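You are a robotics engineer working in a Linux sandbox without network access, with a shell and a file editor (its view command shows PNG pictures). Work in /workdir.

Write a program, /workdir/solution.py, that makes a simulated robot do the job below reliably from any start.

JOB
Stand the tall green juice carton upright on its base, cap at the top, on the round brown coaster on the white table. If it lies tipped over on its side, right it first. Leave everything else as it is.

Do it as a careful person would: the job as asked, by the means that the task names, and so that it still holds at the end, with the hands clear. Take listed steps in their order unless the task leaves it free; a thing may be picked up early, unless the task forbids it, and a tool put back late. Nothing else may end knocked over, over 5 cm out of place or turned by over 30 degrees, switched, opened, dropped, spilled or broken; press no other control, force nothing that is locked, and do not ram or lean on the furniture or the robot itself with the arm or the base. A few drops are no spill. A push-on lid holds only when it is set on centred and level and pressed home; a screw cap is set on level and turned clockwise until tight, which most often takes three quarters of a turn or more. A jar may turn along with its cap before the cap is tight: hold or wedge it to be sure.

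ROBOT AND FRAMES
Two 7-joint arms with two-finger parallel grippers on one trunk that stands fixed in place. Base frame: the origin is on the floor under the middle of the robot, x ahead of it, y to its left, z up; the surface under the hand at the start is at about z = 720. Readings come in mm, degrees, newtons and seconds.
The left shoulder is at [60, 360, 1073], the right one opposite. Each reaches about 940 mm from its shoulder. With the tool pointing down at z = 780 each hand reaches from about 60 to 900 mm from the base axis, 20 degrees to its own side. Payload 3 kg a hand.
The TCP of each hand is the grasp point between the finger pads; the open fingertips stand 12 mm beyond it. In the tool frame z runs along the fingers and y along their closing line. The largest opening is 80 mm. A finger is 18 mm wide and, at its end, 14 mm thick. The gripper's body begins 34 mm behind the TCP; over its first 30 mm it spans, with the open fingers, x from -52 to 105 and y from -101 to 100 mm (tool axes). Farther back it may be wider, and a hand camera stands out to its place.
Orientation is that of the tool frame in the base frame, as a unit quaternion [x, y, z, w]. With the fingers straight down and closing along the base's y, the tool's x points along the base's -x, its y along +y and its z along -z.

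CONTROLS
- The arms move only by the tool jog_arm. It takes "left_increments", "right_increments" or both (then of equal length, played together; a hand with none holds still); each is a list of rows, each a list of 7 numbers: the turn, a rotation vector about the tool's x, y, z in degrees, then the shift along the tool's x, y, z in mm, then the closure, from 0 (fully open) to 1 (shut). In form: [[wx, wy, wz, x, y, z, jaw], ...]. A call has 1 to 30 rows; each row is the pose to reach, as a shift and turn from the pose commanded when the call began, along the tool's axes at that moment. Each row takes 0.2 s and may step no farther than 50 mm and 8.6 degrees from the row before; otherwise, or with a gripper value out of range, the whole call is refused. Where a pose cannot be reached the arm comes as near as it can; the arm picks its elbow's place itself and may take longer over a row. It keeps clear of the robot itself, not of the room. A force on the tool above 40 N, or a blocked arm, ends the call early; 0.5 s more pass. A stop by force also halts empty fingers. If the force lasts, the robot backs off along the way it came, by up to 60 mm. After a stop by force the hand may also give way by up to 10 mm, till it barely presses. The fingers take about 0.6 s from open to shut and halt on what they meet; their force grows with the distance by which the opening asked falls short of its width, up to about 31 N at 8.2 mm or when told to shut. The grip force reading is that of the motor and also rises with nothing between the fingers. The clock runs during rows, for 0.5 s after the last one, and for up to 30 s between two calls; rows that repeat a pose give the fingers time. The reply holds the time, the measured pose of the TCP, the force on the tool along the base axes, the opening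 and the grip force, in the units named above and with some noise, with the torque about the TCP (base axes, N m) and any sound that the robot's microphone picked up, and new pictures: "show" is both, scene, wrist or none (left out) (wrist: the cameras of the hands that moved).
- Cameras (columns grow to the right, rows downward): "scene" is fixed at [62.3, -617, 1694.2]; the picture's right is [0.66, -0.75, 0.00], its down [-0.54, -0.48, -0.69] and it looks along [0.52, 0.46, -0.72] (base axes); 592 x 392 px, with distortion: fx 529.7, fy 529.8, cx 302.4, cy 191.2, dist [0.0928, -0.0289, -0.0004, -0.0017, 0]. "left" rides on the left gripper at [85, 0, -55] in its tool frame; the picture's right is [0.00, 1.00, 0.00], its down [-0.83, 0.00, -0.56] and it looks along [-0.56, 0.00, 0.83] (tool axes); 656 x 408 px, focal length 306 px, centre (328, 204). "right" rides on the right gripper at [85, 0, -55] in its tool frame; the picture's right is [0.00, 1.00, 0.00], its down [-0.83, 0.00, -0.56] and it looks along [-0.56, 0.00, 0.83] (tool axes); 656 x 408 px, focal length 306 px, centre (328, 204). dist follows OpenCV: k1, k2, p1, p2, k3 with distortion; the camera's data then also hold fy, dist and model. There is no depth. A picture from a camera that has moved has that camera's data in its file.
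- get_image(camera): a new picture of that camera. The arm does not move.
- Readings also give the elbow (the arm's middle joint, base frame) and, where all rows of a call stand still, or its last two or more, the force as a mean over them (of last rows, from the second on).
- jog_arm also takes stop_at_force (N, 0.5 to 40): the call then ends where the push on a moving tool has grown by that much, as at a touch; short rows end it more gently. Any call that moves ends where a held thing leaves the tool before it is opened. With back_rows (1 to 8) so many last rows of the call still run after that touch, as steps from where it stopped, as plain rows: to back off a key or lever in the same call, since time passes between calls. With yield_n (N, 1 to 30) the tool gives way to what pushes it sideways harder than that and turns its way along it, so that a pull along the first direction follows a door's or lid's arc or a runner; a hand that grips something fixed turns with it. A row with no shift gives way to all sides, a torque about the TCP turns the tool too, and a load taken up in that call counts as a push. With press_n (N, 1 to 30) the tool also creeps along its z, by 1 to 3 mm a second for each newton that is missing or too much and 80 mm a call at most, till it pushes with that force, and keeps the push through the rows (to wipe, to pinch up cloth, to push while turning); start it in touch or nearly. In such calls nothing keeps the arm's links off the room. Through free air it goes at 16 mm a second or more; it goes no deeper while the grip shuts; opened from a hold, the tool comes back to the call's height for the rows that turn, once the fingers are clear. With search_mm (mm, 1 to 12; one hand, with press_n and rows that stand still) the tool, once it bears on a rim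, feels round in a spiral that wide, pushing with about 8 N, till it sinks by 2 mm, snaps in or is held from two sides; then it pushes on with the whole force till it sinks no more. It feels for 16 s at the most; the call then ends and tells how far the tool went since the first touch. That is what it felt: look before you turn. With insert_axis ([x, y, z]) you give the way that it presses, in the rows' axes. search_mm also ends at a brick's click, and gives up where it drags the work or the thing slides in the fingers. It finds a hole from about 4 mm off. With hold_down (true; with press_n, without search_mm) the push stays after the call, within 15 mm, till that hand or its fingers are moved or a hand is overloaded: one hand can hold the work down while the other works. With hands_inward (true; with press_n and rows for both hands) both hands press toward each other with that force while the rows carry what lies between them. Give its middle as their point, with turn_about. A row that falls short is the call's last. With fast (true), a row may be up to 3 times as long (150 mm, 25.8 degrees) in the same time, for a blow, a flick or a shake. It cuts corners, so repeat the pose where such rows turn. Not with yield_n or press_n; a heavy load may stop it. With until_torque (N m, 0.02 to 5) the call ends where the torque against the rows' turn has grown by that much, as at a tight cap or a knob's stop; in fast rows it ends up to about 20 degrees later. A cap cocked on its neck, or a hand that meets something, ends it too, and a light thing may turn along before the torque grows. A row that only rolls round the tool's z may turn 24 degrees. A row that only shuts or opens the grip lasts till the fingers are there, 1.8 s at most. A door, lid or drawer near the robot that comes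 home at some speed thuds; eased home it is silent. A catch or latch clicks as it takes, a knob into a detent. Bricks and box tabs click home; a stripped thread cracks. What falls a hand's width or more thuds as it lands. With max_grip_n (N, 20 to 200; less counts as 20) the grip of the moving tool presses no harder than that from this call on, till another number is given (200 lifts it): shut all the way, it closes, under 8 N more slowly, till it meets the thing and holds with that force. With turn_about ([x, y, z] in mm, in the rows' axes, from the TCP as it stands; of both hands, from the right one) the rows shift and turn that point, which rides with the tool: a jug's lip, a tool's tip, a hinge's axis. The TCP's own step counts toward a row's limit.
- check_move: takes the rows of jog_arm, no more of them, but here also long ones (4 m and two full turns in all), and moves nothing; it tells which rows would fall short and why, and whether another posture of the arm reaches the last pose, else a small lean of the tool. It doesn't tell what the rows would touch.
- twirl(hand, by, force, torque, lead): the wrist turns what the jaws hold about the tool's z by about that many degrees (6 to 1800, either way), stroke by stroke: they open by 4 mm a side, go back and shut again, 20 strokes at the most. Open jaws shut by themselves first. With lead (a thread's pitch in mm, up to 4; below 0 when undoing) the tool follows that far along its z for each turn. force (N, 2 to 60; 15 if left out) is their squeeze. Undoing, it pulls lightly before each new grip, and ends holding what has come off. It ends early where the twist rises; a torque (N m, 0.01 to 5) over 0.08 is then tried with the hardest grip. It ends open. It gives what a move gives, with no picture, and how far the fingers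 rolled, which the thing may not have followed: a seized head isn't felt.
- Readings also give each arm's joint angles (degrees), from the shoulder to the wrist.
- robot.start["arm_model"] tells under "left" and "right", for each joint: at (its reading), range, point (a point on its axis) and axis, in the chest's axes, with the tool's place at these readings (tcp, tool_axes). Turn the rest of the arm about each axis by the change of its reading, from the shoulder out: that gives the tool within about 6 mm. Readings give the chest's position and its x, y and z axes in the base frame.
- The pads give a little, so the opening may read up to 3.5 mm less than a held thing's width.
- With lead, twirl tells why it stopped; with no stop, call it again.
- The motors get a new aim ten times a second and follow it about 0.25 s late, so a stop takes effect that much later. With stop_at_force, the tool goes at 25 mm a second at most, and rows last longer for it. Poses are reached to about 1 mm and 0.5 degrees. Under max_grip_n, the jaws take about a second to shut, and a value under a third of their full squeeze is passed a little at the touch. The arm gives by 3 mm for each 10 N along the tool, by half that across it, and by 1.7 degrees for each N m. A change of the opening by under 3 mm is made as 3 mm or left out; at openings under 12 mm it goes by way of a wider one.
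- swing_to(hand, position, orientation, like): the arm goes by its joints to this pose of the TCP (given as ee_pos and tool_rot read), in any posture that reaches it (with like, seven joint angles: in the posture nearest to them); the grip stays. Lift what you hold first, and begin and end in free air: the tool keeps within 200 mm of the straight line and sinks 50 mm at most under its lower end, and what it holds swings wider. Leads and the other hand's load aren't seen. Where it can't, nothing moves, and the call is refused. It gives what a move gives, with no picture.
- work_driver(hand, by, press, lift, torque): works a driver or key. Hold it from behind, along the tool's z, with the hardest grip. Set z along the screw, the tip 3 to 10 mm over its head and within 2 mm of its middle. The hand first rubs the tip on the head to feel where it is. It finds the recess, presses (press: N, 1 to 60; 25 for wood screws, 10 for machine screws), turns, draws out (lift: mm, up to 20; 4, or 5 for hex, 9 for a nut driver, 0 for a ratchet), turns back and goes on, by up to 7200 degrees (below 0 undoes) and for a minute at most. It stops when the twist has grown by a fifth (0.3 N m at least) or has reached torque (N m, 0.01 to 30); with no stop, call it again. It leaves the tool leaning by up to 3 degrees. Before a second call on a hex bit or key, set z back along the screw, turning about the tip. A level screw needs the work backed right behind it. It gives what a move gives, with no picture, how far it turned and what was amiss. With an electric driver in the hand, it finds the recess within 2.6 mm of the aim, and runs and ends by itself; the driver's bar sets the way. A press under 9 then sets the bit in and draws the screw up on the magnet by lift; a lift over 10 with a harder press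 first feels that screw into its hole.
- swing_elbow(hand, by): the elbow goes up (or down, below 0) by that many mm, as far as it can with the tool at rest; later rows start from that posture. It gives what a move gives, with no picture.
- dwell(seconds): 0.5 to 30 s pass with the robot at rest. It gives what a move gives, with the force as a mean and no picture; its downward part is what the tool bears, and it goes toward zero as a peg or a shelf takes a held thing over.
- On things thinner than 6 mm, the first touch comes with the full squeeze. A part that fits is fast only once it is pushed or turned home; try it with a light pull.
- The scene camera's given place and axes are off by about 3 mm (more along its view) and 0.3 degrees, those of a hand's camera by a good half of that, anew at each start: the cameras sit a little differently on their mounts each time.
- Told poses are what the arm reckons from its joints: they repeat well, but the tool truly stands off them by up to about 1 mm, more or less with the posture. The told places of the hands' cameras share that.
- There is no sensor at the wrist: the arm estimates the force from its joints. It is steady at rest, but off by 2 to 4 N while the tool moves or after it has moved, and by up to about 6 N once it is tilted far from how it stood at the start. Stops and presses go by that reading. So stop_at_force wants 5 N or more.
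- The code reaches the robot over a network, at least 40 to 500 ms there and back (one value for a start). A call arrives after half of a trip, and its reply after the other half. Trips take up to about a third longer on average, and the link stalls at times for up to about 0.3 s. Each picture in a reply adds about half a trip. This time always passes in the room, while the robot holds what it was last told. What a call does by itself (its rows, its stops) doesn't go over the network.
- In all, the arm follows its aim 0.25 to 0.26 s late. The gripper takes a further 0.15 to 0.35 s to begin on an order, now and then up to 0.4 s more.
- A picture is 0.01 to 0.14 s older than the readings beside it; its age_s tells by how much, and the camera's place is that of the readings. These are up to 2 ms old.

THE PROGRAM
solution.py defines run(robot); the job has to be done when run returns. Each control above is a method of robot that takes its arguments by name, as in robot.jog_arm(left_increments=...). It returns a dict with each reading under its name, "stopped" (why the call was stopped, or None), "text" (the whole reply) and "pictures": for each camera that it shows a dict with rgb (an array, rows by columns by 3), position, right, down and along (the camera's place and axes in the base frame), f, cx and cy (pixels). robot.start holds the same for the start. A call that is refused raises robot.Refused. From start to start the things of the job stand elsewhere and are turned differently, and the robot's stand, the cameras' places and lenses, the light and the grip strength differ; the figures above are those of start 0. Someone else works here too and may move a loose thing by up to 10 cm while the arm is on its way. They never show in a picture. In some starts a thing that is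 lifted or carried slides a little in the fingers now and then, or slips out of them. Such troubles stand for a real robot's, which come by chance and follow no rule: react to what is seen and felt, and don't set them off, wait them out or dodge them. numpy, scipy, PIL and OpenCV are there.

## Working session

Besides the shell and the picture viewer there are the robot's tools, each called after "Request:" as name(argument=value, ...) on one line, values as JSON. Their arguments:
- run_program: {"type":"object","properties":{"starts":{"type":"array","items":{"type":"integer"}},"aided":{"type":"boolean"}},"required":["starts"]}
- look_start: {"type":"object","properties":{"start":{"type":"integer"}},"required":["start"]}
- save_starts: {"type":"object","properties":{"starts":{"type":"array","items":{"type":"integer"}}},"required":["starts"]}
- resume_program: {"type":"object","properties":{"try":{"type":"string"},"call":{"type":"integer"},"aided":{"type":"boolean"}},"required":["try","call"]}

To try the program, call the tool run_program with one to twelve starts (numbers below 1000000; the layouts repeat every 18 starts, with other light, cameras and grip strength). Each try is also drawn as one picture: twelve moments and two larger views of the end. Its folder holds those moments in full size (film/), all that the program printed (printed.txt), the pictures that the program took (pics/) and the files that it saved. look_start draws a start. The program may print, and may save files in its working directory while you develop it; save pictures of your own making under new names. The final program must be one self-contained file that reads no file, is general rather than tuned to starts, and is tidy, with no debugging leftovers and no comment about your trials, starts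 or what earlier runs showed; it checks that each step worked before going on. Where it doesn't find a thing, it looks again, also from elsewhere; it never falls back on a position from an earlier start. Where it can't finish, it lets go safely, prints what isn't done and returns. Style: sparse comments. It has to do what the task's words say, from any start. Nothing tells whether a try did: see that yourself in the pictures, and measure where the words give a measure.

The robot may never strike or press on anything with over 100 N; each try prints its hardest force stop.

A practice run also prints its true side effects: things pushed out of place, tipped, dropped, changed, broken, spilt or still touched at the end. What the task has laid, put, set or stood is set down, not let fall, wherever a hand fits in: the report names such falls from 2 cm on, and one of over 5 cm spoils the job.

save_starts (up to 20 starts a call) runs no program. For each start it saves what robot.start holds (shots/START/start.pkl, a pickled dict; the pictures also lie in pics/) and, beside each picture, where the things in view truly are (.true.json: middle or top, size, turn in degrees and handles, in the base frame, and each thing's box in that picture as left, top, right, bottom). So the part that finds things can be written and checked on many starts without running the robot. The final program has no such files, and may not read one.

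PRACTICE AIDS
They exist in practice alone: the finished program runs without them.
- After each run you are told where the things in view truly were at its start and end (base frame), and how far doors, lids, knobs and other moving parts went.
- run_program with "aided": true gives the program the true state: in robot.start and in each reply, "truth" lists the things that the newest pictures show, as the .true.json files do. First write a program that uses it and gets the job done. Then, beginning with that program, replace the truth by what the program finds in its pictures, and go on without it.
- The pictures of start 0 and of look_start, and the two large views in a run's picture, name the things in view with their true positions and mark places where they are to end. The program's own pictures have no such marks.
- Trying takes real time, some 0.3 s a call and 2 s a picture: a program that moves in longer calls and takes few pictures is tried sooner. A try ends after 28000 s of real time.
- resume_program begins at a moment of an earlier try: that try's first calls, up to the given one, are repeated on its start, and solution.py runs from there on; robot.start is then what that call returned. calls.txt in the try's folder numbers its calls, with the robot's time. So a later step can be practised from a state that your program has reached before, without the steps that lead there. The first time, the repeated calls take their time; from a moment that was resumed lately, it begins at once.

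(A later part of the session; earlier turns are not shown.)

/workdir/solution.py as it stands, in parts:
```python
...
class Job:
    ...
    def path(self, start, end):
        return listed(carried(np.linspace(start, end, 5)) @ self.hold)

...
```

Request:
run_program(starts=[108,109,110,111,112,113,114,115,116,117,118,119])

```text
start 108: the program ran to its end; ended at 96 s after 41 calls; force stops 0; side effects: none; picture: runs/022_start108/film.png
truly, at the start (base frame, mm): juice carton middle [810.0, -75.0, 754.0], turned 98.0 degrees; coaster middle [602.0, 15.0, 723.0], turned 157.0 degrees; tumbler middle [810.0, 115.0, 766.0], turned -90.0 degrees; lid middle [810.0, -190.0, 754.0], turned 98.0 degrees; short bendy straw middle [820.0, -262.0, 723.0], turned 3.0 degrees; short bendy straw middle [820.0, -240.0, 723.0], turned 0.0 degrees; short bendy straw middle [820.0, -284.0, 723.0], turned 6.0 degrees
truly, at the end (base frame, mm): juice carton middle [598.0, 11.0, 842.0], turned -15.0 degrees; coaster middle [602.0, 15.0, 723.0], turned 157.0 degrees; lid middle [598.0, 11.0, 957.0], turned -15.0 degrees; tumbler middle [810.0, 115.0, 766.0], turned -90.0 degrees; near loop of the green cup middle [942.0, 180.0, 793.0], turned to 0.0 degrees (shut 0.0, open 160.0); green straw cup middle [984.0, 149.0, 772.0], turned -90.0 degrees
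truly, parts that move: near loop of the green cup turns from 0 (shut) to 160 (open) degrees: 0 at the start, 0 to 0 on the way, 0 at the end; far loop of the green cup turns from 0 (shut) to 160 (open) degrees: 0 at the start, 0 to 0 on the way, 0 at the end
The carton stands on the coaster.

start 109: the program ran to its end; ended at 89 s after 40 calls; force stops 0; side effects: none; picture: runs/022_start109/film.png
truly, at the start (base frame, mm): juice carton middle [810.0, -125.0, 754.0], turned 98.0 degrees; coaster middle [721.0, -198.0, 723.0], turned -109.0 degrees
truly, at the end (base frame, mm): juice carton middle [725.0, -192.0, 842.0], turned -44.0 degrees; coaster middle [721.0, -198.0, 723.0], turned -109.0 degrees; lid middle [725.0, -192.0, 957.0], turned -44.0 degrees; tumbler middle [810.0, 65.0, 766.0], turned -90.0 degrees; short bendy straw middle [820.0, -290.0, 723.0], turned 0.0 degrees; near loop of the green cup middle [942.0, 130.0, 793.0], turned to 0.0 degrees (shut 0.0, open 160.0); short bendy straw middle [820.0, -312.0, 723.0], turned 3.0 degrees; short bendy straw middle [820.0, -334.0, 723.0], turned 6.0 degrees; far loop of the green cup middle [1010.0, 65.0, 793.0], turned to 0.0 degrees (shut 0.0, open 160.0); green straw cup middle [984.0, 99.0, 772.0], turned -90.0 degrees
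truly, parts that move: near loop of the green cup turns from 0 (shut) to 160 (open) degrees: 0 at the start, 0 to 0 on the way, 0 at the end; far loop of the green cup turns from 0 (shut) to 160 (open) degrees: 0 at the start, 0 to 0 on the way, 0 at the end
The carton stands on the coaster.

start 110: the program ran to its end; ended at 88 s after 42 calls; force stops 0; side effects: none; picture: runs/022_start110/film.png
truly, at the start (base frame, mm): juice carton middle [710.0, -125.0, 754.0], turned 98.0 degrees; coaster middle [571.0, -44.0, 723.0], turned 150.0 degrees; lid middle [710.0, -240.0, 754.0], turned 98.0 degrees; tumbler middle [710.0, 65.0, 766.0], turned -90.0 degrees; near loop of the green cup middle [842.0, 131.0, 793.0], turned to 0.0 degrees (shut 0.0, open 160.0); short bendy straw middle [720.0, -312.0, 723.0], turned 3.0 degrees; short bendy straw middle [720.0, -290.0, 723.0], turned 0.0 degrees; short bendy straw middle [720.0, -334.0, 723.0], turned 6.0 degrees; green straw cup middle [884.0, 99.0, 772.0], turned -90.0 degrees; far loop of the green cup middle [910.0, 65.0, 793.0], turned to 0.0 degrees (shut 0.0, open 160.0); straw bag middle [854.0, 282.0, 731.0]
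truly, at the end (base frame, mm): juice carton middle [569.0, -47.0, 842.0], turned -15.0 degrees; coaster middle [571.0, -44.0, 723.0], turned 150.0 degrees; lid middle [569.0, -47.0, 957.0], turned -15.0 degrees; tumbler middle [710.0, 65.0, 766.0], turned -90.0 degrees; near loop of the green cup middle [842.0, 131.0, 793.0], turned to 0.0 degrees (shut 0.0, open 160.0); far loop of the green cup middle [910.0, 65.0, 793.0], turned to 0.0 degrees (shut 0.0, open 160.0); green straw cup middle [884.0, 99.0, 772.0], turned -90.0 degrees; straw bag middle [854.0, 282.0, 731.0]; short bendy straw middle [720.0, -290.0, 723.0], turned 0.0 degrees
truly, parts that move: near loop of the green cup turns from 0 (shut) to 160 (open) degrees: 0 at the start, 0 to 0 on the way, 0 at the end; far loop of the green cup turns from 0 (shut) to 160 (open) degrees: 0 at the start, 0 to 0 on the way, 0 at the end
The carton stands on the coaster.

start 111: the program ran to its end; ended at 156 s after 73 calls; force stops 0; side effects: none; picture: runs/022_start111/film.png
truly, at the start (base frame, mm): juice carton middle [760.0, -125.0, 754.0], turned 98.0 degrees; coaster middle [641.0, -192.0, 723.0], turned 79.0 degrees; tumbler middle [760.0, 65.0, 766.0], turned -90.0 degrees; near loop of the green cup middle [892.0, 131.0, 793.0], turned to 0.0 degrees (shut 0.0, open 160.0); lid middle [760.0, -240.0, 754.0], turned 98.0 degrees; green straw cup middle [934.0, 99.0, 772.0], turned -90.0 degrees; short bendy straw middle [770.0, -312.0, 723.0], turned 3.0 degrees; short bendy straw middle [770.0, -290.0, 723.0], turned 0.0 degrees; short bendy straw middle [770.0, -334.0, 723.0], turned 6.0 degrees
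truly, at the end (base frame, mm): juice carton middle [641.0, -192.0, 842.0], turned -15.0 degrees; coaster middle [641.0, -192.0, 723.0], turned 79.0 degrees; lid middle [641.0, -192.0, 957.0], turned -15.0 degrees; short bendy straw middle [770.0, -290.0, 723.0], turned 0.0 degrees; short bendy straw middle [770.0, -312.0, 723.0], turned 3.0 degrees; short bendy straw middle [770.0, -334.0, 723.0], turned 6.0 degrees; tumbler middle [760.0, 65.0, 766.0], turned -90.0 degrees; near loop of the green cup middle [892.0, 131.0, 793.0], turned to 0.0 degrees (shut 0.0, open 160.0); far loop of the green cup middle [960.0, 65.0, 793.0], turned to 0.0 degrees (shut 0.0, open 160.0); green straw cup middle [934.0, 99.0, 772.0], turned -90.0 degrees
truly, parts that move: near loop of the green cup turns from 0 (shut) to 160 (open) degrees: 0 at the start, 0 to 0 on the way, 0 at the end; far loop of the green cup turns from 0 (shut) to 160 (open) degrees: 0 at the start, 0 to 0 on the way, 0 at the end
Setback: the carton is not in the fingers
The carton stands on the coaster.

start 112: the program ran to its end; ended at 108 s after 44 calls; force stops 0; side effects: none; picture: runs/022_start112/film.png
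truly, at the start (base frame, mm): juice carton middle [760.0, -75.0, 754.0], turned 98.0 degrees; coaster middle [532.0, -52.0, 723.0], turned -101.0 degrees; tumbler middle [760.0, 115.0, 766.0], turned -90.0 degrees; near loop of the green cup middle [892.0, 181.0, 793.0], turned to 0.0 degrees (shut 0.0, open 160.0); green straw cup middle [934.0, 149.0, 772.0], turned -90.0 degrees; straw bag middle [904.0, 332.0, 731.0]; lid middle [760.0, -190.0, 754.0], turned 98.0 degrees; short bendy straw middle [770.0, -284.0, 723.0], turned 6.0 degrees; short bendy straw middle [770.0, -262.0, 723.0], turned 3.0 degrees
truly, at the end (base frame, mm): juice carton middle [533.0, -51.0, 842.0], turned -16.0 degrees; coaster middle [532.0, -52.0, 723.0], turned -101.0 degrees; lid middle [533.0, -51.0, 957.0], turned -16.0 degrees; tumbler middle [760.0, 115.0, 766.0], turned -90.0 degrees
truly, parts that move: near loop of the green cup turns from 0 (shut) to 160 (open) degrees: 0 at the start, 0 to 0 on the way, 0 at the end; far loop of the green cup turns from 0 (shut) to 160 (open) degrees: 0 at the start, 0 to 0 on the way, 0 at the end
The carton stands on the coaster.

start 113: the program ran to its end; ended at 88 s after 37 calls; force stops 0; side effects: none; picture: runs/022_start113/film.png
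truly, at the start (base frame, mm): juice carton middle [760.0, -75.0, 754.0], turned 98.0 degrees; coaster middle [639.0, -4.0, 723.0], turned -5.0 degrees; tumbler middle [760.0, 115.0, 766.0], turned -90.0 degrees; near loop of the green cup middle [892.0, 181.0, 793.0], turned to 0.0 degrees (shut 0.0, open 160.0); lid middle [760.0, -190.0, 754.0], turned 98.0 degrees; short bendy straw middle [770.0, -284.0, 723.0], turned 6.0 degrees; short bendy straw middle [770.0, -262.0, 723.0], turned 3.0 degrees; short bendy straw middle [770.0, -240.0, 723.0], turned 0.0 degrees; green straw cup middle [934.0, 149.0, 772.0], turned -90.0 degrees; far loop of the green cup middle [960.0, 115.0, 793.0], turned to 0.0 degrees (shut 0.0, open 160.0); straw bag middle [904.0, 332.0, 731.0]
truly, at the end (base frame, mm): juice carton middle [638.0, -3.0, 842.0], turned 0.0 degrees; coaster middle [639.0, -4.0, 723.0], turned -5.0 degrees; lid middle [638.0, -3.0, 957.0], turned 0.0 degrees; tumbler middle [760.0, 115.0, 766.0], turned -90.0 degrees; near loop of the green cup middle [892.0, 181.0, 793.0], turned to 0.0 degrees (shut 0.0, open 160.0); short bendy straw middle [770.0, -240.0, 723.0], turned 0.0 degrees; short bendy straw middle [770.0, -262.0, 723.0], turned 3.0 degrees; green straw cup middle [934.0, 149.0, 772.0], turned -90.0 degrees; far loop of the green cup middle [960.0, 115.0, 793.0], turned to 0.0 degrees (shut 0.0, open 160.0); short bendy straw middle [770.0, -284.0, 723.0], turned 6.0 degrees
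truly, parts that move: near loop of the green cup turns from 0 (shut) to 160 (open) degrees: 0 at the start, 0 to 0 on the way, 0 at the end; far loop of the green cup turns from 0 (shut) to 160 (open) degrees: 0 at the start, 0 to 0 on the way, 0 at the end
The carton stands on the coaster.

start 114: the program ran to its end; ended at 85 s after 43 calls; force stops 0; side effects: none; picture: runs/022_start114/film.png
truly, at the start (base frame, mm): juice carton middle [760.0, -75.0, 754.0], turned 98.0 degrees; coaster middle [522.0, -102.0, 723.0], turned -102.0 degrees; tumbler middle [760.0, 115.0, 766.0], turned -90.0 degrees; short bendy straw middle [770.0, -284.0, 723.0], turned 6.0 degrees; lid middle [760.0, -190.0, 754.0], turned 98.0 degrees; short bendy straw middle [770.0, -262.0, 723.0], turned 3.0 degrees; teaspoon middle [796.0, -420.0, 727.0], turned -10.0 degrees; short bendy straw middle [770.0, -240.0, 723.0], turned 0.0 degrees
truly, at the end (base frame, mm): juice carton middle [520.0, -101.0, 842.0], turned -16.0 degrees; coaster middle [522.0, -102.0, 723.0], turned -102.0 degrees; lid middle [520.0, -101.0, 957.0], turned -16.0 degrees; tumbler middle [760.0, 115.0, 766.0], turned -90.0 degrees
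truly, parts that move: near loop of the green cup turns from 0 (shut) to 160 (open) degrees: 0 at the start, 0 to 0 on the way, 0 at the end; far loop of the green cup turns from 0 (shut) to 160 (open) degrees: 0 at the start, 0 to 0 on the way, 0 at the end
The carton stands on the coaster.

start 115: the program ran to its end; ended at 201 s after 87 calls; force stops 0; side effects: none; picture: runs/022_start115/film.png
truly, at the start (base frame, mm): juice carton middle [710.0, -125.0, 754.0], turned 98.0 degrees; coaster middle [486.0, -120.0, 723.0], turned -65.0 degrees; tumbler middle [710.0, 65.0, 766.0], turned -90.0 degrees; near loop of the green cup middle [842.0, 131.0, 793.0], turned to 0.0 degrees (shut 0.0, open 160.0); green straw cup middle [884.0, 99.0, 772.0], turned -90.0 degrees; straw bag middle [854.0, 282.0, 731.0]; far loop of the green cup middle [910.0, 65.0, 793.0], turned to 0.0 degrees (shut 0.0, open 160.0); lid middle [710.0, -240.0, 754.0], turned 98.0 degrees
truly, at the end (base frame, mm): juice carton middle [488.0, -120.0, 842.0], turned -46.0 degrees; coaster middle [486.0, -120.0, 723.0], turned -65.0 degrees; lid middle [488.0, -120.0, 957.0], turned -46.0 degrees; tumbler middle [710.0, 65.0, 766.0], turned -90.0 degrees; near loop of the green cup middle [842.0, 131.0, 793.0], turned to 0.0 degrees (shut 0.0, open 160.0); green straw cup middle [884.0, 99.0, 772.0], turned -90.0 degrees; far loop of the green cup middle [910.0, 65.0, 793.0], turned to 0.0 degrees (shut 0.0, open 160.0)
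truly, parts that move: near loop of the green cup turns from 0 (shut) to 160 (open) degrees: 0 at the start, 0 to 0 on the way, 0 at the end; far loop of the green cup turns from 0 (shut) to 160 (open) degrees: 0 at the start, 0 to 0 on the way, 0 at the end
Setback: stopped in row 5 (right hand): the held thing left the tool; the commanded pose is now the measured one
Setback: the carton is not in the fingers
The carton stands on the coaster.

start 116: the program ran to its end; ended at 98 s after 45 calls; force stops 0; side effects: none; picture: runs/022_start116/film.png
truly, at the start (base frame, mm): juice carton middle [760.0, -75.0, 754.0], turned 98.0 degrees; coaster middle [552.0, -67.0, 723.0], turned 83.0 degrees; tumbler middle [760.0, 115.0, 766.0], turned -90.0 degrees; lid middle [760.0, -190.0, 754.0], turned 98.0 degrees; short bendy straw middle [770.0, -284.0, 723.0], turned 6.0 degrees; short bendy straw middle [770.0, -262.0, 723.0], turned 3.0 degrees; short bendy straw middle [770.0, -240.0, 723.0], turned 0.0 degrees; near loop of the green cup middle [892.0, 181.0, 793.0], turned to 0.0 degrees (shut 0.0, open 160.0)
truly, at the end (base frame, mm): juice carton middle [551.0, -65.0, 842.0], turned -16.0 degrees; coaster middle [552.0, -67.0, 723.0], turned 83.0 degrees; lid middle [551.0, -65.0, 957.0], turned -16.0 degrees; tumbler middle [760.0, 115.0, 766.0], turned -90.0 degrees; near loop of the green cup middle [892.0, 181.0, 793.0], turned to 0.0 degrees (shut 0.0, open 160.0)
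truly, parts that move: near loop of the green cup turns from 0 (shut) to 160 (open) degrees: 0 at the start, 0 to 0 on the way, 0 at the end; far loop of the green cup turns from 0 (shut) to 160 (open) degrees: 0 at the start, 0 to 0 on the way, 0 at the end
The carton stands on the coaster.

start 117: the program ran to its end; ended at 203 s after 88 calls; force stops 0; side effects: none; picture: runs/022_start117/film.png
truly, at the start (base frame, mm): juice carton middle [768.0, -184.0, 760.0], turned -161.0 degrees; coaster middle [723.0, -209.0, 724.0], turned -60.0 degrees; tumbler middle [760.0, 15.0, 766.0], turned -90.0 degrees; lid middle [768.0, -299.0, 763.0], turned -161.0 degrees; near loop of the green cup middle [892.0, 81.0, 793.0], turned to 0.0 degrees (shut 0.0, open 160.0); short bendy straw middle [770.0, -362.0, 723.0], turned 3.0 degrees; short bendy straw middle [770.0, -340.0, 723.0], turned 0.0 degrees; short bendy straw middle [770.0, -384.0, 723.0], turned 6.0 degrees
truly, at the end (base frame, mm): juice carton middle [725.0, -207.0, 842.0], turned -15.0 degrees; coaster middle [723.0, -209.0, 723.0], turned -60.0 degrees; lid middle [725.0, -207.0, 957.0], turned -15.0 degrees; tumbler middle [760.0, 15.0, 766.0], turned -90.0 degrees; short bendy straw middle [770.0, -340.0, 723.0], turned 0.0 degrees; short bendy straw middle [770.0, -362.0, 723.0], turned 3.0 degrees; short bendy straw middle [770.0, -384.0, 723.0], turned 6.0 degrees; far loop of the green cup middle [960.0, 15.0, 793.0], turned to 0.0 degrees (shut 0.0, open 160.0); green straw cup middle [934.0, 49.0, 772.0], turned -90.0 degrees; straw bag middle [904.0, 232.0, 731.0]
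truly, parts that move: near loop of the green cup turns from 0 (shut) to 160 (open) degrees: 0 at the start, 0 to 0 on the way, 0 at the end; far loop of the green cup turns from 0 (shut) to 160 (open) degrees: 0 at the start, 0 to 0 on the way, 0 at the end
Setback: the carton is not in the fingers
Setback: the carton is not in the fingers
The carton stands on the coaster.

start 118: the program ran to its end; ended at 152 s after 72 calls; force stops 0; side effects: none; picture: runs/022_start118/film.png
truly, at the start (base frame, mm): juice carton middle [710.0, -75.0, 754.0], turned 98.0 degrees; coaster middle [541.0, -7.0, 723.0], turned 156.0 degrees; tumbler middle [710.0, 115.0, 766.0], turned -90.0 degrees; lid middle [710.0, -189.0, 754.0], turned 98.0 degrees; near loop of the green cup middle [842.0, 181.0, 793.0], turned to 0.0 degrees (shut 0.0, open 160.0); short bendy straw middle [720.0, -284.0, 723.0], turned 6.0 degrees; short bendy straw middle [720.0, -262.0, 723.0], turned 3.0 degrees; short bendy straw middle [720.0, -240.0, 723.0], turned 0.0 degrees; green straw cup middle [884.0, 149.0, 772.0], turned -90.0 degrees; far loop of the green cup middle [910.0, 115.0, 793.0], turned to 0.0 degrees (shut 0.0, open 160.0)
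truly, at the end (base frame, mm): juice carton middle [541.0, -5.0, 842.0], turned -11.0 degrees; coaster middle [541.0, -7.0, 723.0], turned 156.0 degrees; lid middle [541.0, -5.0, 957.0], turned -11.0 degrees; tumbler middle [710.0, 115.0, 766.0], turned -90.0 degrees; near loop of the green cup middle [842.0, 181.0, 793.0], turned to 0.0 degrees (shut 0.0, open 160.0); green straw cup middle [884.0, 149.0, 772.0], turned -90.0 degrees; far loop of the green cup middle [910.0, 115.0, 793.0], turned to 0.0 degrees (shut 0.0, open 160.0)
truly, parts that move: near loop of the green cup turns from 0 (shut) to 160 (open) degrees: 0 at the start, 0 to 0 on the way, 0 at the end; far loop of the green cup turns from 0 (shut) to 160 (open) degrees: 0 at the start, 0 to 0 on the way, 0 at the end
Setback: the carton has slid in the fingers
The carton stands on the coaster.

start 119: the program ran to its end; ended at 91 s after 46 calls; force stops 0; side effects: none; picture: runs/022_start119/film.png
truly, at the start (base frame, mm): juice carton middle [810.0, -125.0, 754.0], turned 98.0 degrees; coaster middle [578.0, -153.0, 723.0], turned 23.0 degrees; lid middle [810.0, -240.0, 754.0], turned 98.0 degrees; short bendy straw middle [820.0, -334.0, 723.0], turned 6.0 degrees; short bendy straw middle [820.0, -312.0, 723.0], turned 3.0 degrees; short bendy straw middle [820.0, -290.0, 723.0], turned 0.0 degrees; teaspoon middle [887.0, -470.0, 727.0], turned -10.0 degrees
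truly, at the end (base frame, mm): juice carton middle [576.0, -152.0, 842.0], turned -31.0 degrees; coaster middle [578.0, -153.0, 723.0], turned 24.0 degrees; lid middle [576.0, -152.0, 957.0], turned -31.0 degrees; tumbler middle [810.0, 65.0, 766.0], turned -90.0 degrees; near loop of the green cup middle [942.0, 130.0, 793.0], turned to 0.0 degrees (shut 0.0, open 160.0); green straw cup middle [984.0, 99.0, 772.0], turned -90.0 degrees; far loop of the green cup middle [1010.0, 65.0, 793.0], turned to 0.0 degrees (shut 0.0, open 160.0)
truly, parts that move: near loop of the green cup turns from 0 (shut) to 160 (open) degrees: 0 at the start, 0 to 0 on the way, 0 at the end; far loop of the green cup turns from 0 (shut) to 160 (open) degrees: 0 at the start, 0 to 0 on the way, 0 at the end
The carton stands on the coaster.
```

View /workdir/runs/022_start117/film.png

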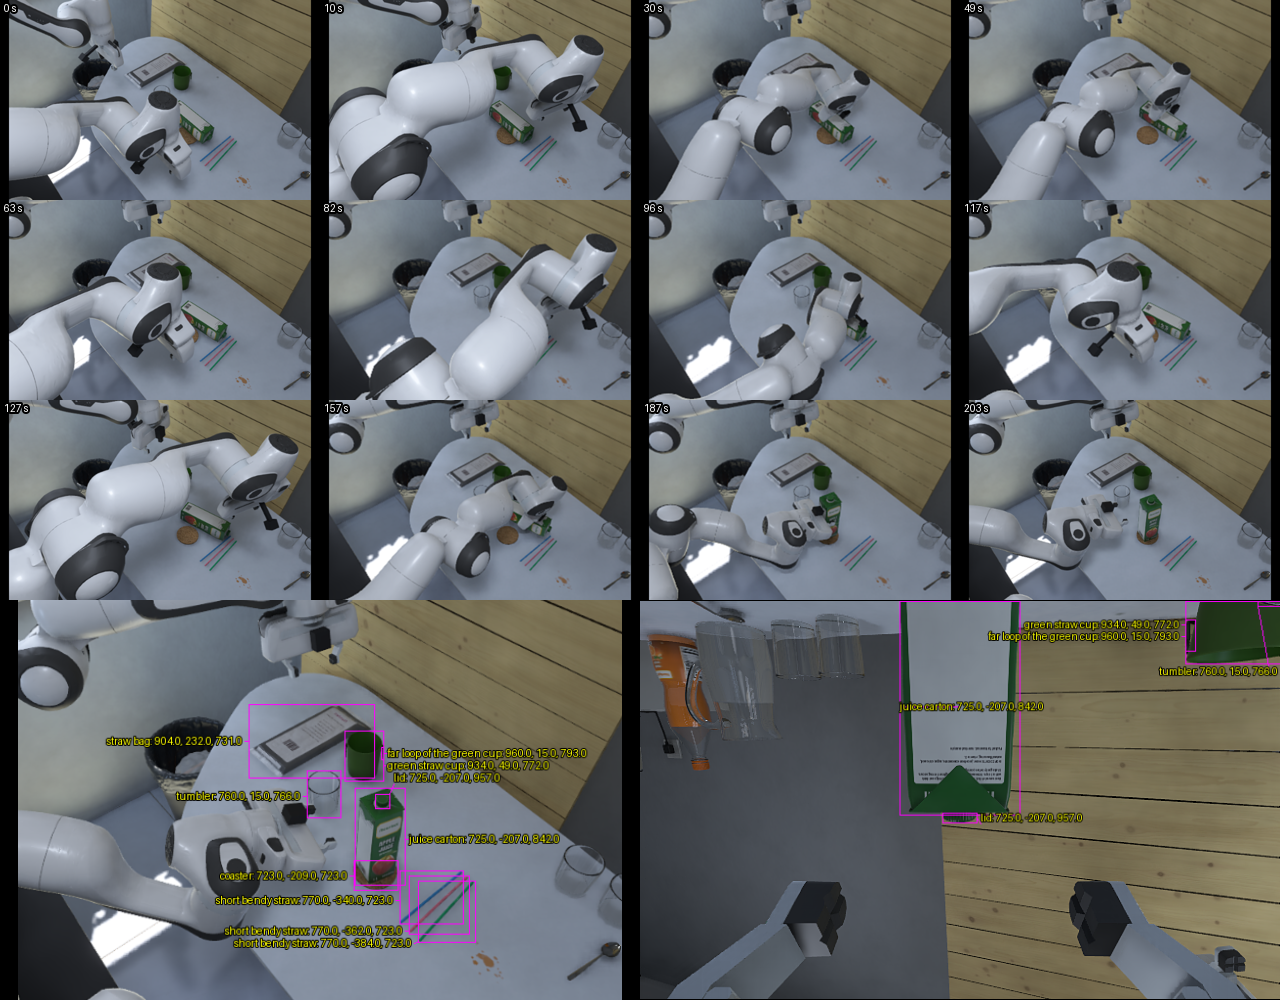

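View /workdir/runs/022_start115/film.png

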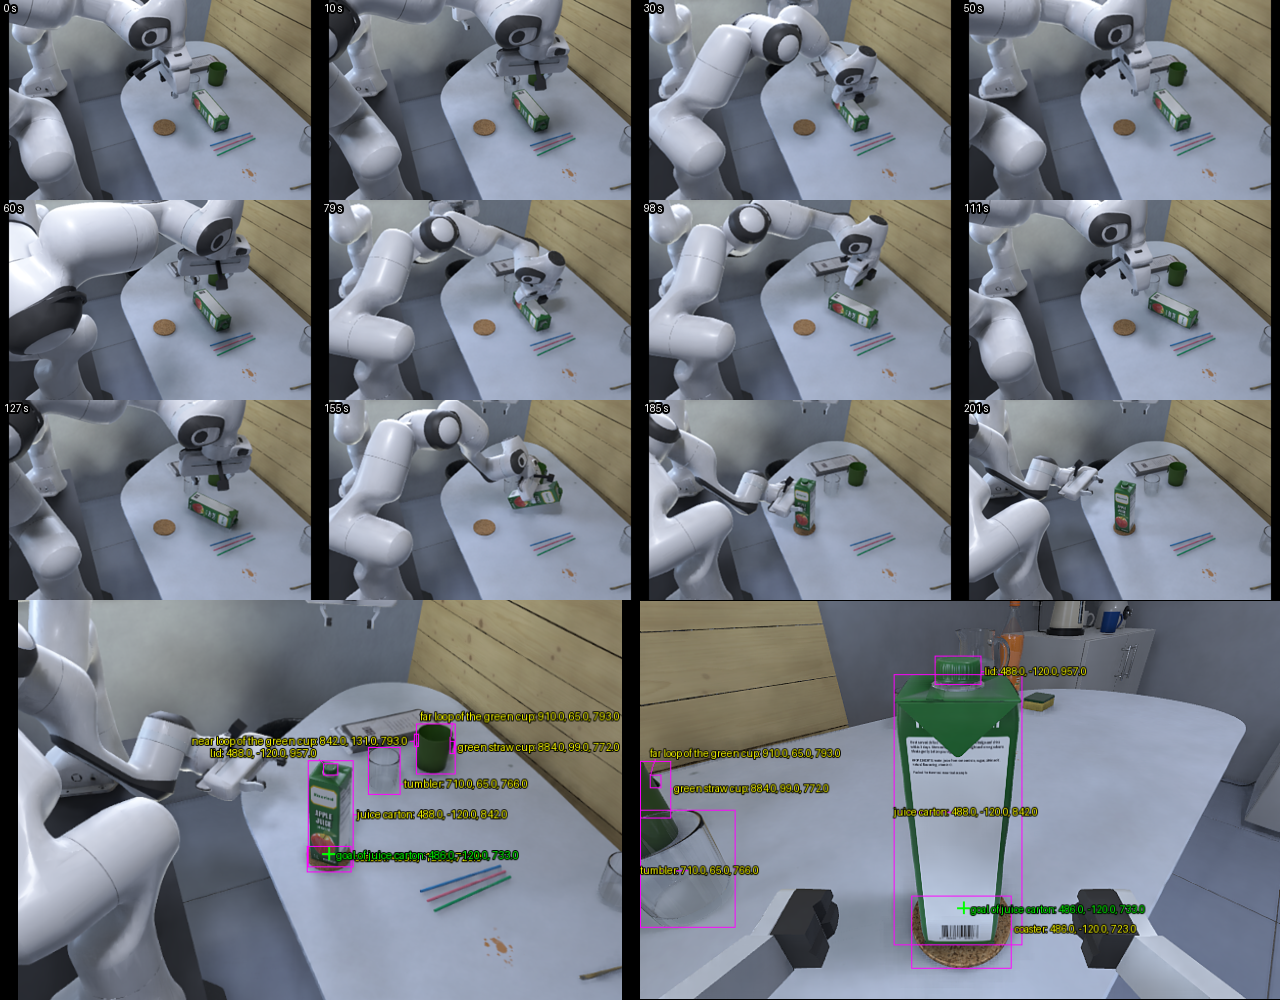

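Request:
run_program(starts=[120,121,122,123,124,125,50418,73009,261947,408815,655201,900027])

```text
start 120: the program ran to its end; ended at 80 s after 38 calls; force stops 0; side effects: none; picture: runs/023_start120/film.png
truly, at the start (base frame, mm): juice carton middle [760.0, -125.0, 754.0], turned 98.0 degrees; coaster middle [664.0, -114.0, 723.0], turned -143.0 degrees; lid middle [760.0, -240.0, 754.0], turned 98.0 degrees; short bendy straw middle [770.0, -334.0, 723.0], turned 6.0 degrees; short bendy straw middle [770.0, -312.0, 723.0], turned 3.0 degrees; short bendy straw middle [770.0, -290.0, 723.0], turned 0.0 degrees; tumbler middle [760.0, 65.0, 766.0], turned -90.0 degrees
truly, at the end (base frame, mm): juice carton middle [666.0, -111.0, 842.0], turned -15.0 degrees; coaster middle [664.0, -114.0, 723.0], turned -143.0 degrees; lid middle [666.0, -111.0, 957.0], turned -15.0 degrees; tumbler middle [760.0, 65.0, 766.0], turned -90.0 degrees; near loop of the green cup middle [892.0, 131.0, 793.0], turned to 0.0 degrees (shut 0.0, open 160.0); short bendy straw middle [770.0, -290.0, 723.0], turned 0.0 degrees; short bendy straw middle [770.0, -312.0, 723.0], turned 3.0 degrees; short bendy straw middle [770.0, -334.0, 723.0], turned 6.0 degrees; green straw cup middle [934.0, 99.0, 772.0], turned -90.0 degrees; far loop of the green cup middle [960.0, 65.0, 793.0], turned to 0.0 degrees (shut 0.0, open 160.0)
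truly, parts that move: near loop of the green cup turns from 0 (shut) to 160 (open) degrees: 0 at the start, 0 to 0 on the way, 0 at the end; far loop of the green cup turns from 0 (shut) to 160 (open) degrees: 0 at the start, 0 to 0 on the way, 0 at the end
The carton stands on the coaster.

start 121: the program ran to its end; ended at 97 s after 39 calls; force stops 0; side effects: none; picture: runs/023_start121/film.png
truly, at the start (base frame, mm): juice carton middle [810.0, -75.0, 754.0], turned 98.0 degrees; coaster middle [622.0, -19.0, 723.0], turned 79.0 degrees; tumbler middle [810.0, 115.0, 766.0], turned -90.0 degrees
truly, at the end (base frame, mm): juice carton middle [620.0, -15.0, 842.0], turned -15.0 degrees; coaster middle [622.0, -19.0, 723.0], turned 79.0 degrees; lid middle [620.0, -15.0, 957.0], turned -15.0 degrees; tumbler middle [810.0, 115.0, 766.0], turned -90.0 degrees; near loop of the green cup middle [942.0, 180.0, 793.0], turned to 0.0 degrees (shut 0.0, open 160.0); green straw cup middle [984.0, 149.0, 772.0], turned -90.0 degrees
truly, parts that move: near loop of the green cup turns from 0 (shut) to 160 (open) degrees: 0 at the start, 0 to 0 on the way, 0 at the end; far loop of the green cup turns from 0 (shut) to 160 (open) degrees: 0 at the start, 0 to 0 on the way, 0 at the end
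The carton stands on the coaster.

start 122: the program ran to its end; ended at 84 s after 40 calls; force stops 0; side effects: none; picture: runs/023_start122/film.png
truly, at the start (base frame, mm): juice carton middle [760.0, -125.0, 754.0], turned 98.0 degrees; coaster middle [671.0, -180.0, 723.0], turned 93.0 degrees; tumbler middle [760.0, 65.0, 766.0], turned -90.0 degrees; near loop of the green cup middle [892.0, 131.0, 793.0], turned to 0.0 degrees (shut 0.0, open 160.0); green straw cup middle [934.0, 99.0, 772.0], turned -90.0 degrees; straw bag middle [904.0, 282.0, 731.0]; far loop of the green cup middle [960.0, 65.0, 793.0], turned to 0.0 degrees (shut 0.0, open 160.0); lid middle [760.0, -239.0, 754.0], turned 98.0 degrees; short bendy straw middle [770.0, -334.0, 723.0], turned 6.0 degrees; short bendy straw middle [770.0, -312.0, 723.0], turned 3.0 degrees
truly, at the end (base frame, mm): juice carton middle [669.0, -180.0, 842.0], turned -30.0 degrees; coaster middle [671.0, -180.0, 723.0], turned 93.0 degrees; lid middle [669.0, -180.0, 957.0], turned -30.0 degrees; tumbler middle [760.0, 65.0, 766.0], turned -90.0 degrees; short bendy straw middle [770.0, -290.0, 723.0], turned 0.0 degrees; short bendy straw middle [770.0, -312.0, 723.0], turned 3.0 degrees; short bendy straw middle [770.0, -334.0, 723.0], turned 6.0 degrees; near loop of the green cup middle [892.0, 131.0, 793.0], turned to 0.0 degrees (shut 0.0, open 160.0); far loop of the green cup middle [960.0, 65.0, 793.0], turned to 0.0 degrees (shut 0.0, open 160.0); green straw cup middle [934.0, 99.0, 772.0], turned -90.0 degrees
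truly, parts that move: near loop of the green cup turns from 0 (shut) to 160 (open) degrees: 0 at the start, 0 to 0 on the way, 0 at the end; far loop of the green cup turns from 0 (shut) to 160 (open) degrees: 0 at the start, 0 to 0 on the way, 0 at the end
The carton stands on the coaster.

start 123: the program ran to its end; ended at 102 s after 43 calls; force stops 0; side effects: none; picture: runs/023_start123/film.png
truly, at the start (base frame, mm): juice carton middle [710.0, -125.0, 754.0], turned 98.0 degrees; coaster middle [552.0, -118.0, 723.0], turned -75.0 degrees; tumbler middle [710.0, 65.0, 766.0], turned -90.0 degrees; near loop of the green cup middle [842.0, 131.0, 793.0], turned to 0.0 degrees (shut 0.0, open 160.0); green straw cup middle [884.0, 99.0, 772.0], turned -90.0 degrees; straw bag middle [854.0, 282.0, 731.0]; lid middle [710.0, -240.0, 754.0], turned 98.0 degrees; short bendy straw middle [720.0, -290.0, 723.0], turned 0.0 degrees; short bendy straw middle [720.0, -312.0, 723.0], turned 3.0 degrees; short bendy straw middle [720.0, -334.0, 723.0], turned 6.0 degrees
truly, at the end (base frame, mm): juice carton middle [551.0, -119.0, 842.0], turned -15.0 degrees; coaster middle [552.0, -118.0, 723.0], turned -75.0 degrees; lid middle [551.0, -119.0, 957.0], turned -15.0 degrees; tumbler middle [710.0, 65.0, 766.0], turned -90.0 degrees; near loop of the green cup middle [842.0, 131.0, 793.0], turned to 0.0 degrees (shut 0.0, open 160.0); short bendy straw middle [720.0, -290.0, 723.0], turned 0.0 degrees; short bendy straw middle [720.0, -312.0, 723.0], turned 3.0 degrees; short bendy straw middle [720.0, -334.0, 723.0], turned 6.0 degrees
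truly, parts that move: near loop of the green cup turns from 0 (shut) to 160 (open) degrees: 0 at the start, 0 to 0 on the way, 0 at the end; far loop of the green cup turns from 0 (shut) to 160 (open) degrees: 0 at the start, 0 to 0 on the way, 0 at the end
The carton stands on the coaster.

start 124: the program ran to its end; ended at 96 s after 47 calls; force stops 0; side effects: none; picture: runs/023_start124/film.png
truly, at the start (base frame, mm): juice carton middle [710.0, -75.0, 754.0], turned 98.0 degrees; coaster middle [491.0, -121.0, 723.0], turned -45.0 degrees; lid middle [710.0, -189.0, 754.0], turned 98.0 degrees; short bendy straw middle [720.0, -284.0, 723.0], turned 6.0 degrees; short bendy straw middle [720.0, -262.0, 723.0], turned 3.0 degrees; short bendy straw middle [720.0, -240.0, 723.0], turned 0.0 degrees; tumbler middle [710.0, 115.0, 766.0], turned -90.0 degrees; near loop of the green cup middle [842.0, 181.0, 793.0], turned to 0.0 degrees (shut 0.0, open 160.0)
truly, at the end (base frame, mm): juice carton middle [490.0, -121.0, 842.0], turned -15.0 degrees; coaster middle [491.0, -121.0, 723.0], turned -45.0 degrees; lid middle [490.0, -121.0, 957.0], turned -15.0 degrees; tumbler middle [710.0, 115.0, 766.0], turned -90.0 degrees; short bendy straw middle [720.0, -240.0, 723.0], turned 0.0 degrees; short bendy straw middle [720.0, -262.0, 723.0], turned 3.0 degrees; near loop of the green cup middle [842.0, 181.0, 793.0], turned to 0.0 degrees (shut 0.0, open 160.0)
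truly, parts that move: near loop of the green cup turns from 0 (shut) to 160 (open) degrees: 0 at the start, 0 to 0 on the way, 0 at the end; far loop of the green cup turns from 0 (shut) to 160 (open) degrees: 0 at the start, 0 to 0 on the way, 0 at the end
The carton stands on the coaster.

start 125: the program ran to its end; ended at 92 s after 44 calls; force stops 0; side effects: none; picture: runs/023_start125/film.png
truly, at the start (base frame, mm): juice carton middle [760.0, -125.0, 754.0], turned 98.0 degrees; coaster middle [607.0, -36.0, 723.0], turned 111.0 degrees; tumbler middle [760.0, 65.0, 766.0], turned -90.0 degrees; near loop of the green cup middle [892.0, 131.0, 793.0], turned to 0.0 degrees (shut 0.0, open 160.0); green straw cup middle [934.0, 99.0, 772.0], turned -90.0 degrees; straw bag middle [904.0, 282.0, 731.0]; lid middle [760.0, -240.0, 754.0], turned 98.0 degrees
truly, at the end (base frame, mm): juice carton middle [603.0, -36.0, 842.0], turned -16.0 degrees; coaster middle [607.0, -36.0, 723.0], turned 111.0 degrees; lid middle [603.0, -36.0, 957.0], turned -16.0 degrees; tumbler middle [760.0, 65.0, 766.0], turned -90.0 degrees; near loop of the green cup middle [892.0, 131.0, 793.0], turned to 0.0 degrees (shut 0.0, open 160.0); green straw cup middle [934.0, 99.0, 772.0], turned -90.0 degrees; straw bag middle [904.0, 282.0, 731.0]
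truly, parts that move: near loop of the green cup turns from 0 (shut) to 160 (open) degrees: 0 at the start, 0 to 0 on the way, 0 at the end; far loop of the green cup turns from 0 (shut) to 160 (open) degrees: 0 at the start, 0 to 0 on the way, 0 at the end
The carton stands on the coaster.

start 50418: the program ran to its end; ended at 95 s after 46 calls; force stops 0; side effects: none; picture: runs/023_start50418/film.png
truly, at the start (base frame, mm): juice carton middle [810.0, -75.0, 754.0], turned 98.0 degrees; coaster middle [602.0, 15.0, 723.0], turned 157.0 degrees; tumbler middle [810.0, 115.0, 766.0], turned -90.0 degrees; near loop of the green cup middle [942.0, 180.0, 793.0], turned to 0.0 degrees (shut 0.0, open 160.0); lid middle [810.0, -190.0, 754.0], turned 98.0 degrees
truly, at the end (base frame, mm): juice carton middle [600.0, 16.0, 842.0], turned 105.0 degrees; coaster middle [602.0, 15.0, 723.0], turned 157.0 degrees; lid middle [600.0, 16.0, 957.0], turned 105.0 degrees; short bendy straw middle [820.0, -240.0, 723.0], turned 0.0 degrees; short bendy straw middle [820.0, -262.0, 723.0], turned 3.0 degrees; short bendy straw middle [820.0, -284.0, 723.0], turned 6.0 degrees; tumbler middle [810.0, 115.0, 766.0], turned -90.0 degrees; near loop of the green cup middle [942.0, 180.0, 793.0], turned to 0.0 degrees (shut 0.0, open 160.0)
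truly, parts that move: near loop of the green cup turns from 0 (shut) to 160 (open) degrees: 0 at the start, 0 to 0 on the way, 0 at the end; far loop of the green cup turns from 0 (shut) to 160 (open) degrees: 0 at the start, 0 to 0 on the way, 0 at the end
The carton stands on the coaster.

start 73009: the program ran to its end; ended at 92 s after 36 calls; force stops 0; side effects: none; picture: runs/023_start73009/film.png
truly, at the start (base frame, mm): juice carton middle [810.0, -125.0, 754.0], turned 98.0 degrees; coaster middle [721.0, -198.0, 723.0], turned -109.0 degrees; lid middle [810.0, -239.0, 754.0], turned 98.0 degrees; short bendy straw middle [820.0, -312.0, 723.0], turned 3.0 degrees; short bendy straw middle [820.0, -334.0, 723.0], turned 6.0 degrees; short bendy straw middle [820.0, -290.0, 723.0], turned 0.0 degrees
truly, at the end (base frame, mm): juice carton middle [721.0, -197.0, 842.0], turned -15.0 degrees; coaster middle [721.0, -198.0, 723.0], turned -109.0 degrees; lid middle [721.0, -197.0, 957.0], turned -15.0 degrees; short bendy straw middle [820.0, -290.0, 723.0], turned 0.0 degrees; short bendy straw middle [820.0, -312.0, 723.0], turned 3.0 degrees; short bendy straw middle [820.0, -334.0, 723.0], turned 6.0 degrees; tumbler middle [810.0, 65.0, 766.0], turned -90.0 degrees; near loop of the green cup middle [942.0, 131.0, 793.0], turned to 0.0 degrees (shut 0.0, open 160.0); far loop of the green cup middle [1010.0, 65.0, 793.0], turned to 0.0 degrees (shut 0.0, open 160.0); green straw cup middle [984.0, 99.0, 772.0], turned -90.0 degrees
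truly, parts that move: near loop of the green cup turns from 0 (shut) to 160 (open) degrees: 0 at the start, 0 to 0 on the way, 0 at the end; far loop of the green cup turns from 0 (shut) to 160 (open) degrees: 0 at the start, 0 to 0 on the way, 0 at the end
The carton stands on the coaster.

start 261947: the program ran to its end; ended at 99 s after 41 calls; force stops 0; side effects: none; picture: runs/023_start261947/film.png
truly, at the start (base frame, mm): juice carton middle [810.0, -125.0, 754.0], turned 98.0 degrees; coaster middle [578.0, -153.0, 723.0], turned 23.0 degrees; tumbler middle [810.0, 65.0, 766.0], turned -90.0 degrees; lid middle [810.0, -240.0, 754.0], turned 98.0 degrees; near loop of the green cup middle [942.0, 130.0, 793.0], turned to 0.0 degrees (shut 0.0, open 160.0); short bendy straw middle [820.0, -290.0, 723.0], turned 0.0 degrees; short bendy straw middle [820.0, -312.0, 723.0], turned 3.0 degrees; short bendy straw middle [820.0, -334.0, 723.0], turned 6.0 degrees
truly, at the end (base frame, mm): juice carton middle [576.0, -155.0, 842.0], turned -30.0 degrees; coaster middle [578.0, -153.0, 723.0], turned 24.0 degrees; lid middle [576.0, -155.0, 957.0], turned -30.0 degrees; tumbler middle [810.0, 65.0, 766.0], turned -90.0 degrees
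truly, parts that move: near loop of the green cup turns from 0 (shut) to 160 (open) degrees: 0 at the start, 0 to 0 on the way, 0 at the end; far loop of the green cup turns from 0 (shut) to 160 (open) degrees: 0 at the start, 0 to 0 on the way, 0 at the end
The carton stands on the coaster.

start 408815: the program ran to its end; ended at 100 s after 42 calls; force stops 0; side effects: none; picture: runs/023_start408815/film.png
truly, at the start (base frame, mm): juice carton middle [760.0, -125.0, 754.0], turned 98.0 degrees; coaster middle [607.0, -36.0, 723.0], turned 111.0 degrees; lid middle [760.0, -239.0, 754.0], turned 98.0 degrees; tumbler middle [760.0, 65.0, 766.0], turned -90.0 degrees; short bendy straw middle [770.0, -334.0, 723.0], turned 6.0 degrees; short bendy straw middle [770.0, -312.0, 723.0], turned 3.0 degrees; short bendy straw middle [770.0, -290.0, 723.0], turned 0.0 degrees; near loop of the green cup middle [892.0, 131.0, 793.0], turned to 0.0 degrees (shut 0.0, open 160.0)
truly, at the end (base frame, mm): juice carton middle [608.0, -34.0, 842.0], turned -15.0 degrees; coaster middle [607.0, -36.0, 723.0], turned 111.0 degrees; lid middle [608.0, -34.0, 957.0], turned -15.0 degrees; tumbler middle [760.0, 65.0, 766.0], turned -90.0 degrees; near loop of the green cup middle [892.0, 131.0, 793.0], turned to 0.0 degrees (shut 0.0, open 160.0); green straw cup middle [934.0, 99.0, 772.0], turned -90.0 degrees; straw bag middle [904.0, 282.0, 731.0]
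truly, parts that move: near loop of the green cup turns from 0 (shut) to 160 (open) degrees: 0 at the start, 0 to 0 on the way, 0 at the end; far loop of the green cup turns from 0 (shut) to 160 (open) degrees: 0 at the start, 0 to 0 on the way, 0 at the end
The carton stands on the coaster.

start 655201: the program ran to its end; ended at 80 s after 39 calls; force stops 0; side effects: none; picture: runs/023_start655201/film.png
truly, at the start (base frame, mm): juice carton middle [810.0, -125.0, 754.0], turned 98.0 degrees; coaster middle [721.0, -198.0, 723.0], turned -109.0 degrees; tumbler middle [810.0, 65.0, 766.0], turned -90.0 degrees
truly, at the end (base frame, mm): juice carton middle [721.0, -199.0, 842.0], turned -45.0 degrees; coaster middle [721.0, -198.0, 723.0], turned -109.0 degrees; lid middle [721.0, -199.0, 957.0], turned -45.0 degrees; tumbler middle [810.0, 65.0, 766.0], turned -90.0 degrees; short bendy straw middle [820.0, -290.0, 723.0], turned 0.0 degrees; near loop of the green cup middle [942.0, 130.0, 793.0], turned to 0.0 degrees (shut 0.0, open 160.0); short bendy straw middle [820.0, -312.0, 723.0], turned 3.0 degrees; short bendy straw middle [820.0, -334.0, 723.0], turned 6.0 degrees; far loop of the green cup middle [1010.0, 65.0, 793.0], turned to 0.0 degrees (shut 0.0, open 160.0); green straw cup middle [984.0, 99.0, 772.0], turned -90.0 degrees
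truly, parts that move: near loop of the green cup turns from 0 (shut) to 160 (open) degrees: 0 at the start, 0 to 0 on the way, 0 at the end; far loop of the green cup turns from 0 (shut) to 160 (open) degrees: 0 at the start, 0 to 0 on the way, 0 at the end
The carton stands on the coaster.

start 900027: the program ran to its end; ended at 161 s after 72 calls; force stops 0; side effects: none; picture: runs/023_start900027/film.png
truly, at the start (base frame, mm): juice carton middle [768.0, -184.0, 760.0], turned -161.0 degrees; coaster middle [723.0, -209.0, 724.0], turned -60.0 degrees; tumbler middle [760.0, 15.0, 766.0], turned -90.0 degrees; lid middle [768.0, -299.0, 763.0], turned -161.0 degrees; short bendy straw middle [770.0, -384.0, 723.0], turned 6.0 degrees; short bendy straw middle [770.0, -362.0, 723.0], turned 3.0 degrees; short bendy straw middle [770.0, -340.0, 723.0], turned 0.0 degrees; near loop of the green cup middle [892.0, 81.0, 793.0], turned to 0.0 degrees (shut 0.0, open 160.0)
truly, at the end (base frame, mm): juice carton middle [726.0, -204.0, 842.0], turned -31.0 degrees; coaster middle [722.0, -209.0, 723.0], turned -60.0 degrees; lid middle [726.0, -203.0, 957.0], turned -31.0 degrees; tumbler middle [760.0, 15.0, 766.0], turned -90.0 degrees; short bendy straw middle [770.0, -340.0, 723.0], turned 0.0 degrees; short bendy straw middle [770.0, -362.0, 723.0], turned 3.0 degrees; near loop of the green cup middle [892.0, 81.0, 793.0], turned to 0.0 degrees (shut 0.0, open 160.0); short bendy straw middle [770.0, -384.0, 723.0], turned 6.0 degrees; far loop of the green cup middle [960.0, 15.0, 793.0], turned to 0.0 degrees (shut 0.0, open 160.0); green straw cup middle [934.0, 49.0, 772.0], turned -90.0 degrees; straw bag middle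 [904.0, 232.0, 731.0]
truly, parts that move: near loop of the green cup turns from 0 (shut) to 160 (open) degrees: 0 at the start, 0 to 0 on the way, 0 at the end; far loop of the green cup turns from 0 (shut) to 160 (open) degrees: 0 at the start, 0 to 0 on the way, 0 at the end
Setback: the carton has slid in the fingers
The carton stands on the coaster.
```

```bash
cd /workdir; python3 - <<'E'
import glob,numpy as np,cv2
fs=sorted(glob.glob('runs/02[23]_start*/film.png'))
T=[]
for f in fs:
    import os
    last=sorted(glob.glob(os.path.dirname(f)+'/film/*.png'))[-1]
    im=cv2.resize(cv2.imread(last),(330,218),interpolation=cv2.INTER_AREA); cv2.putText(im,f.split('start')[1].split('/')[0],(5,16),0,.55,(0,255,255),2); T.append(im)
cv2.imwrite('dev/ends.png',np.vstack([np.hstack(T[i:i+4]) for i in range(0,24,4)]))
E
md5sum solution.py runs/02[23]_start*/solution.py | cut -c1-32 | sort | uniq -c; grep -c Setback runs/02[23]_start*/printed.txt | grep -v ":0"
```

```text
     25 dfae545feeb0598cd1fad8b2ff1acbb8
runs/022_start111/printed.txt:1
runs/022_start115/printed.txt:2
runs/022_start117/printed.txt:2
runs/022_start118/printed.txt:1
runs/023_start900027/printed.txt:1
```

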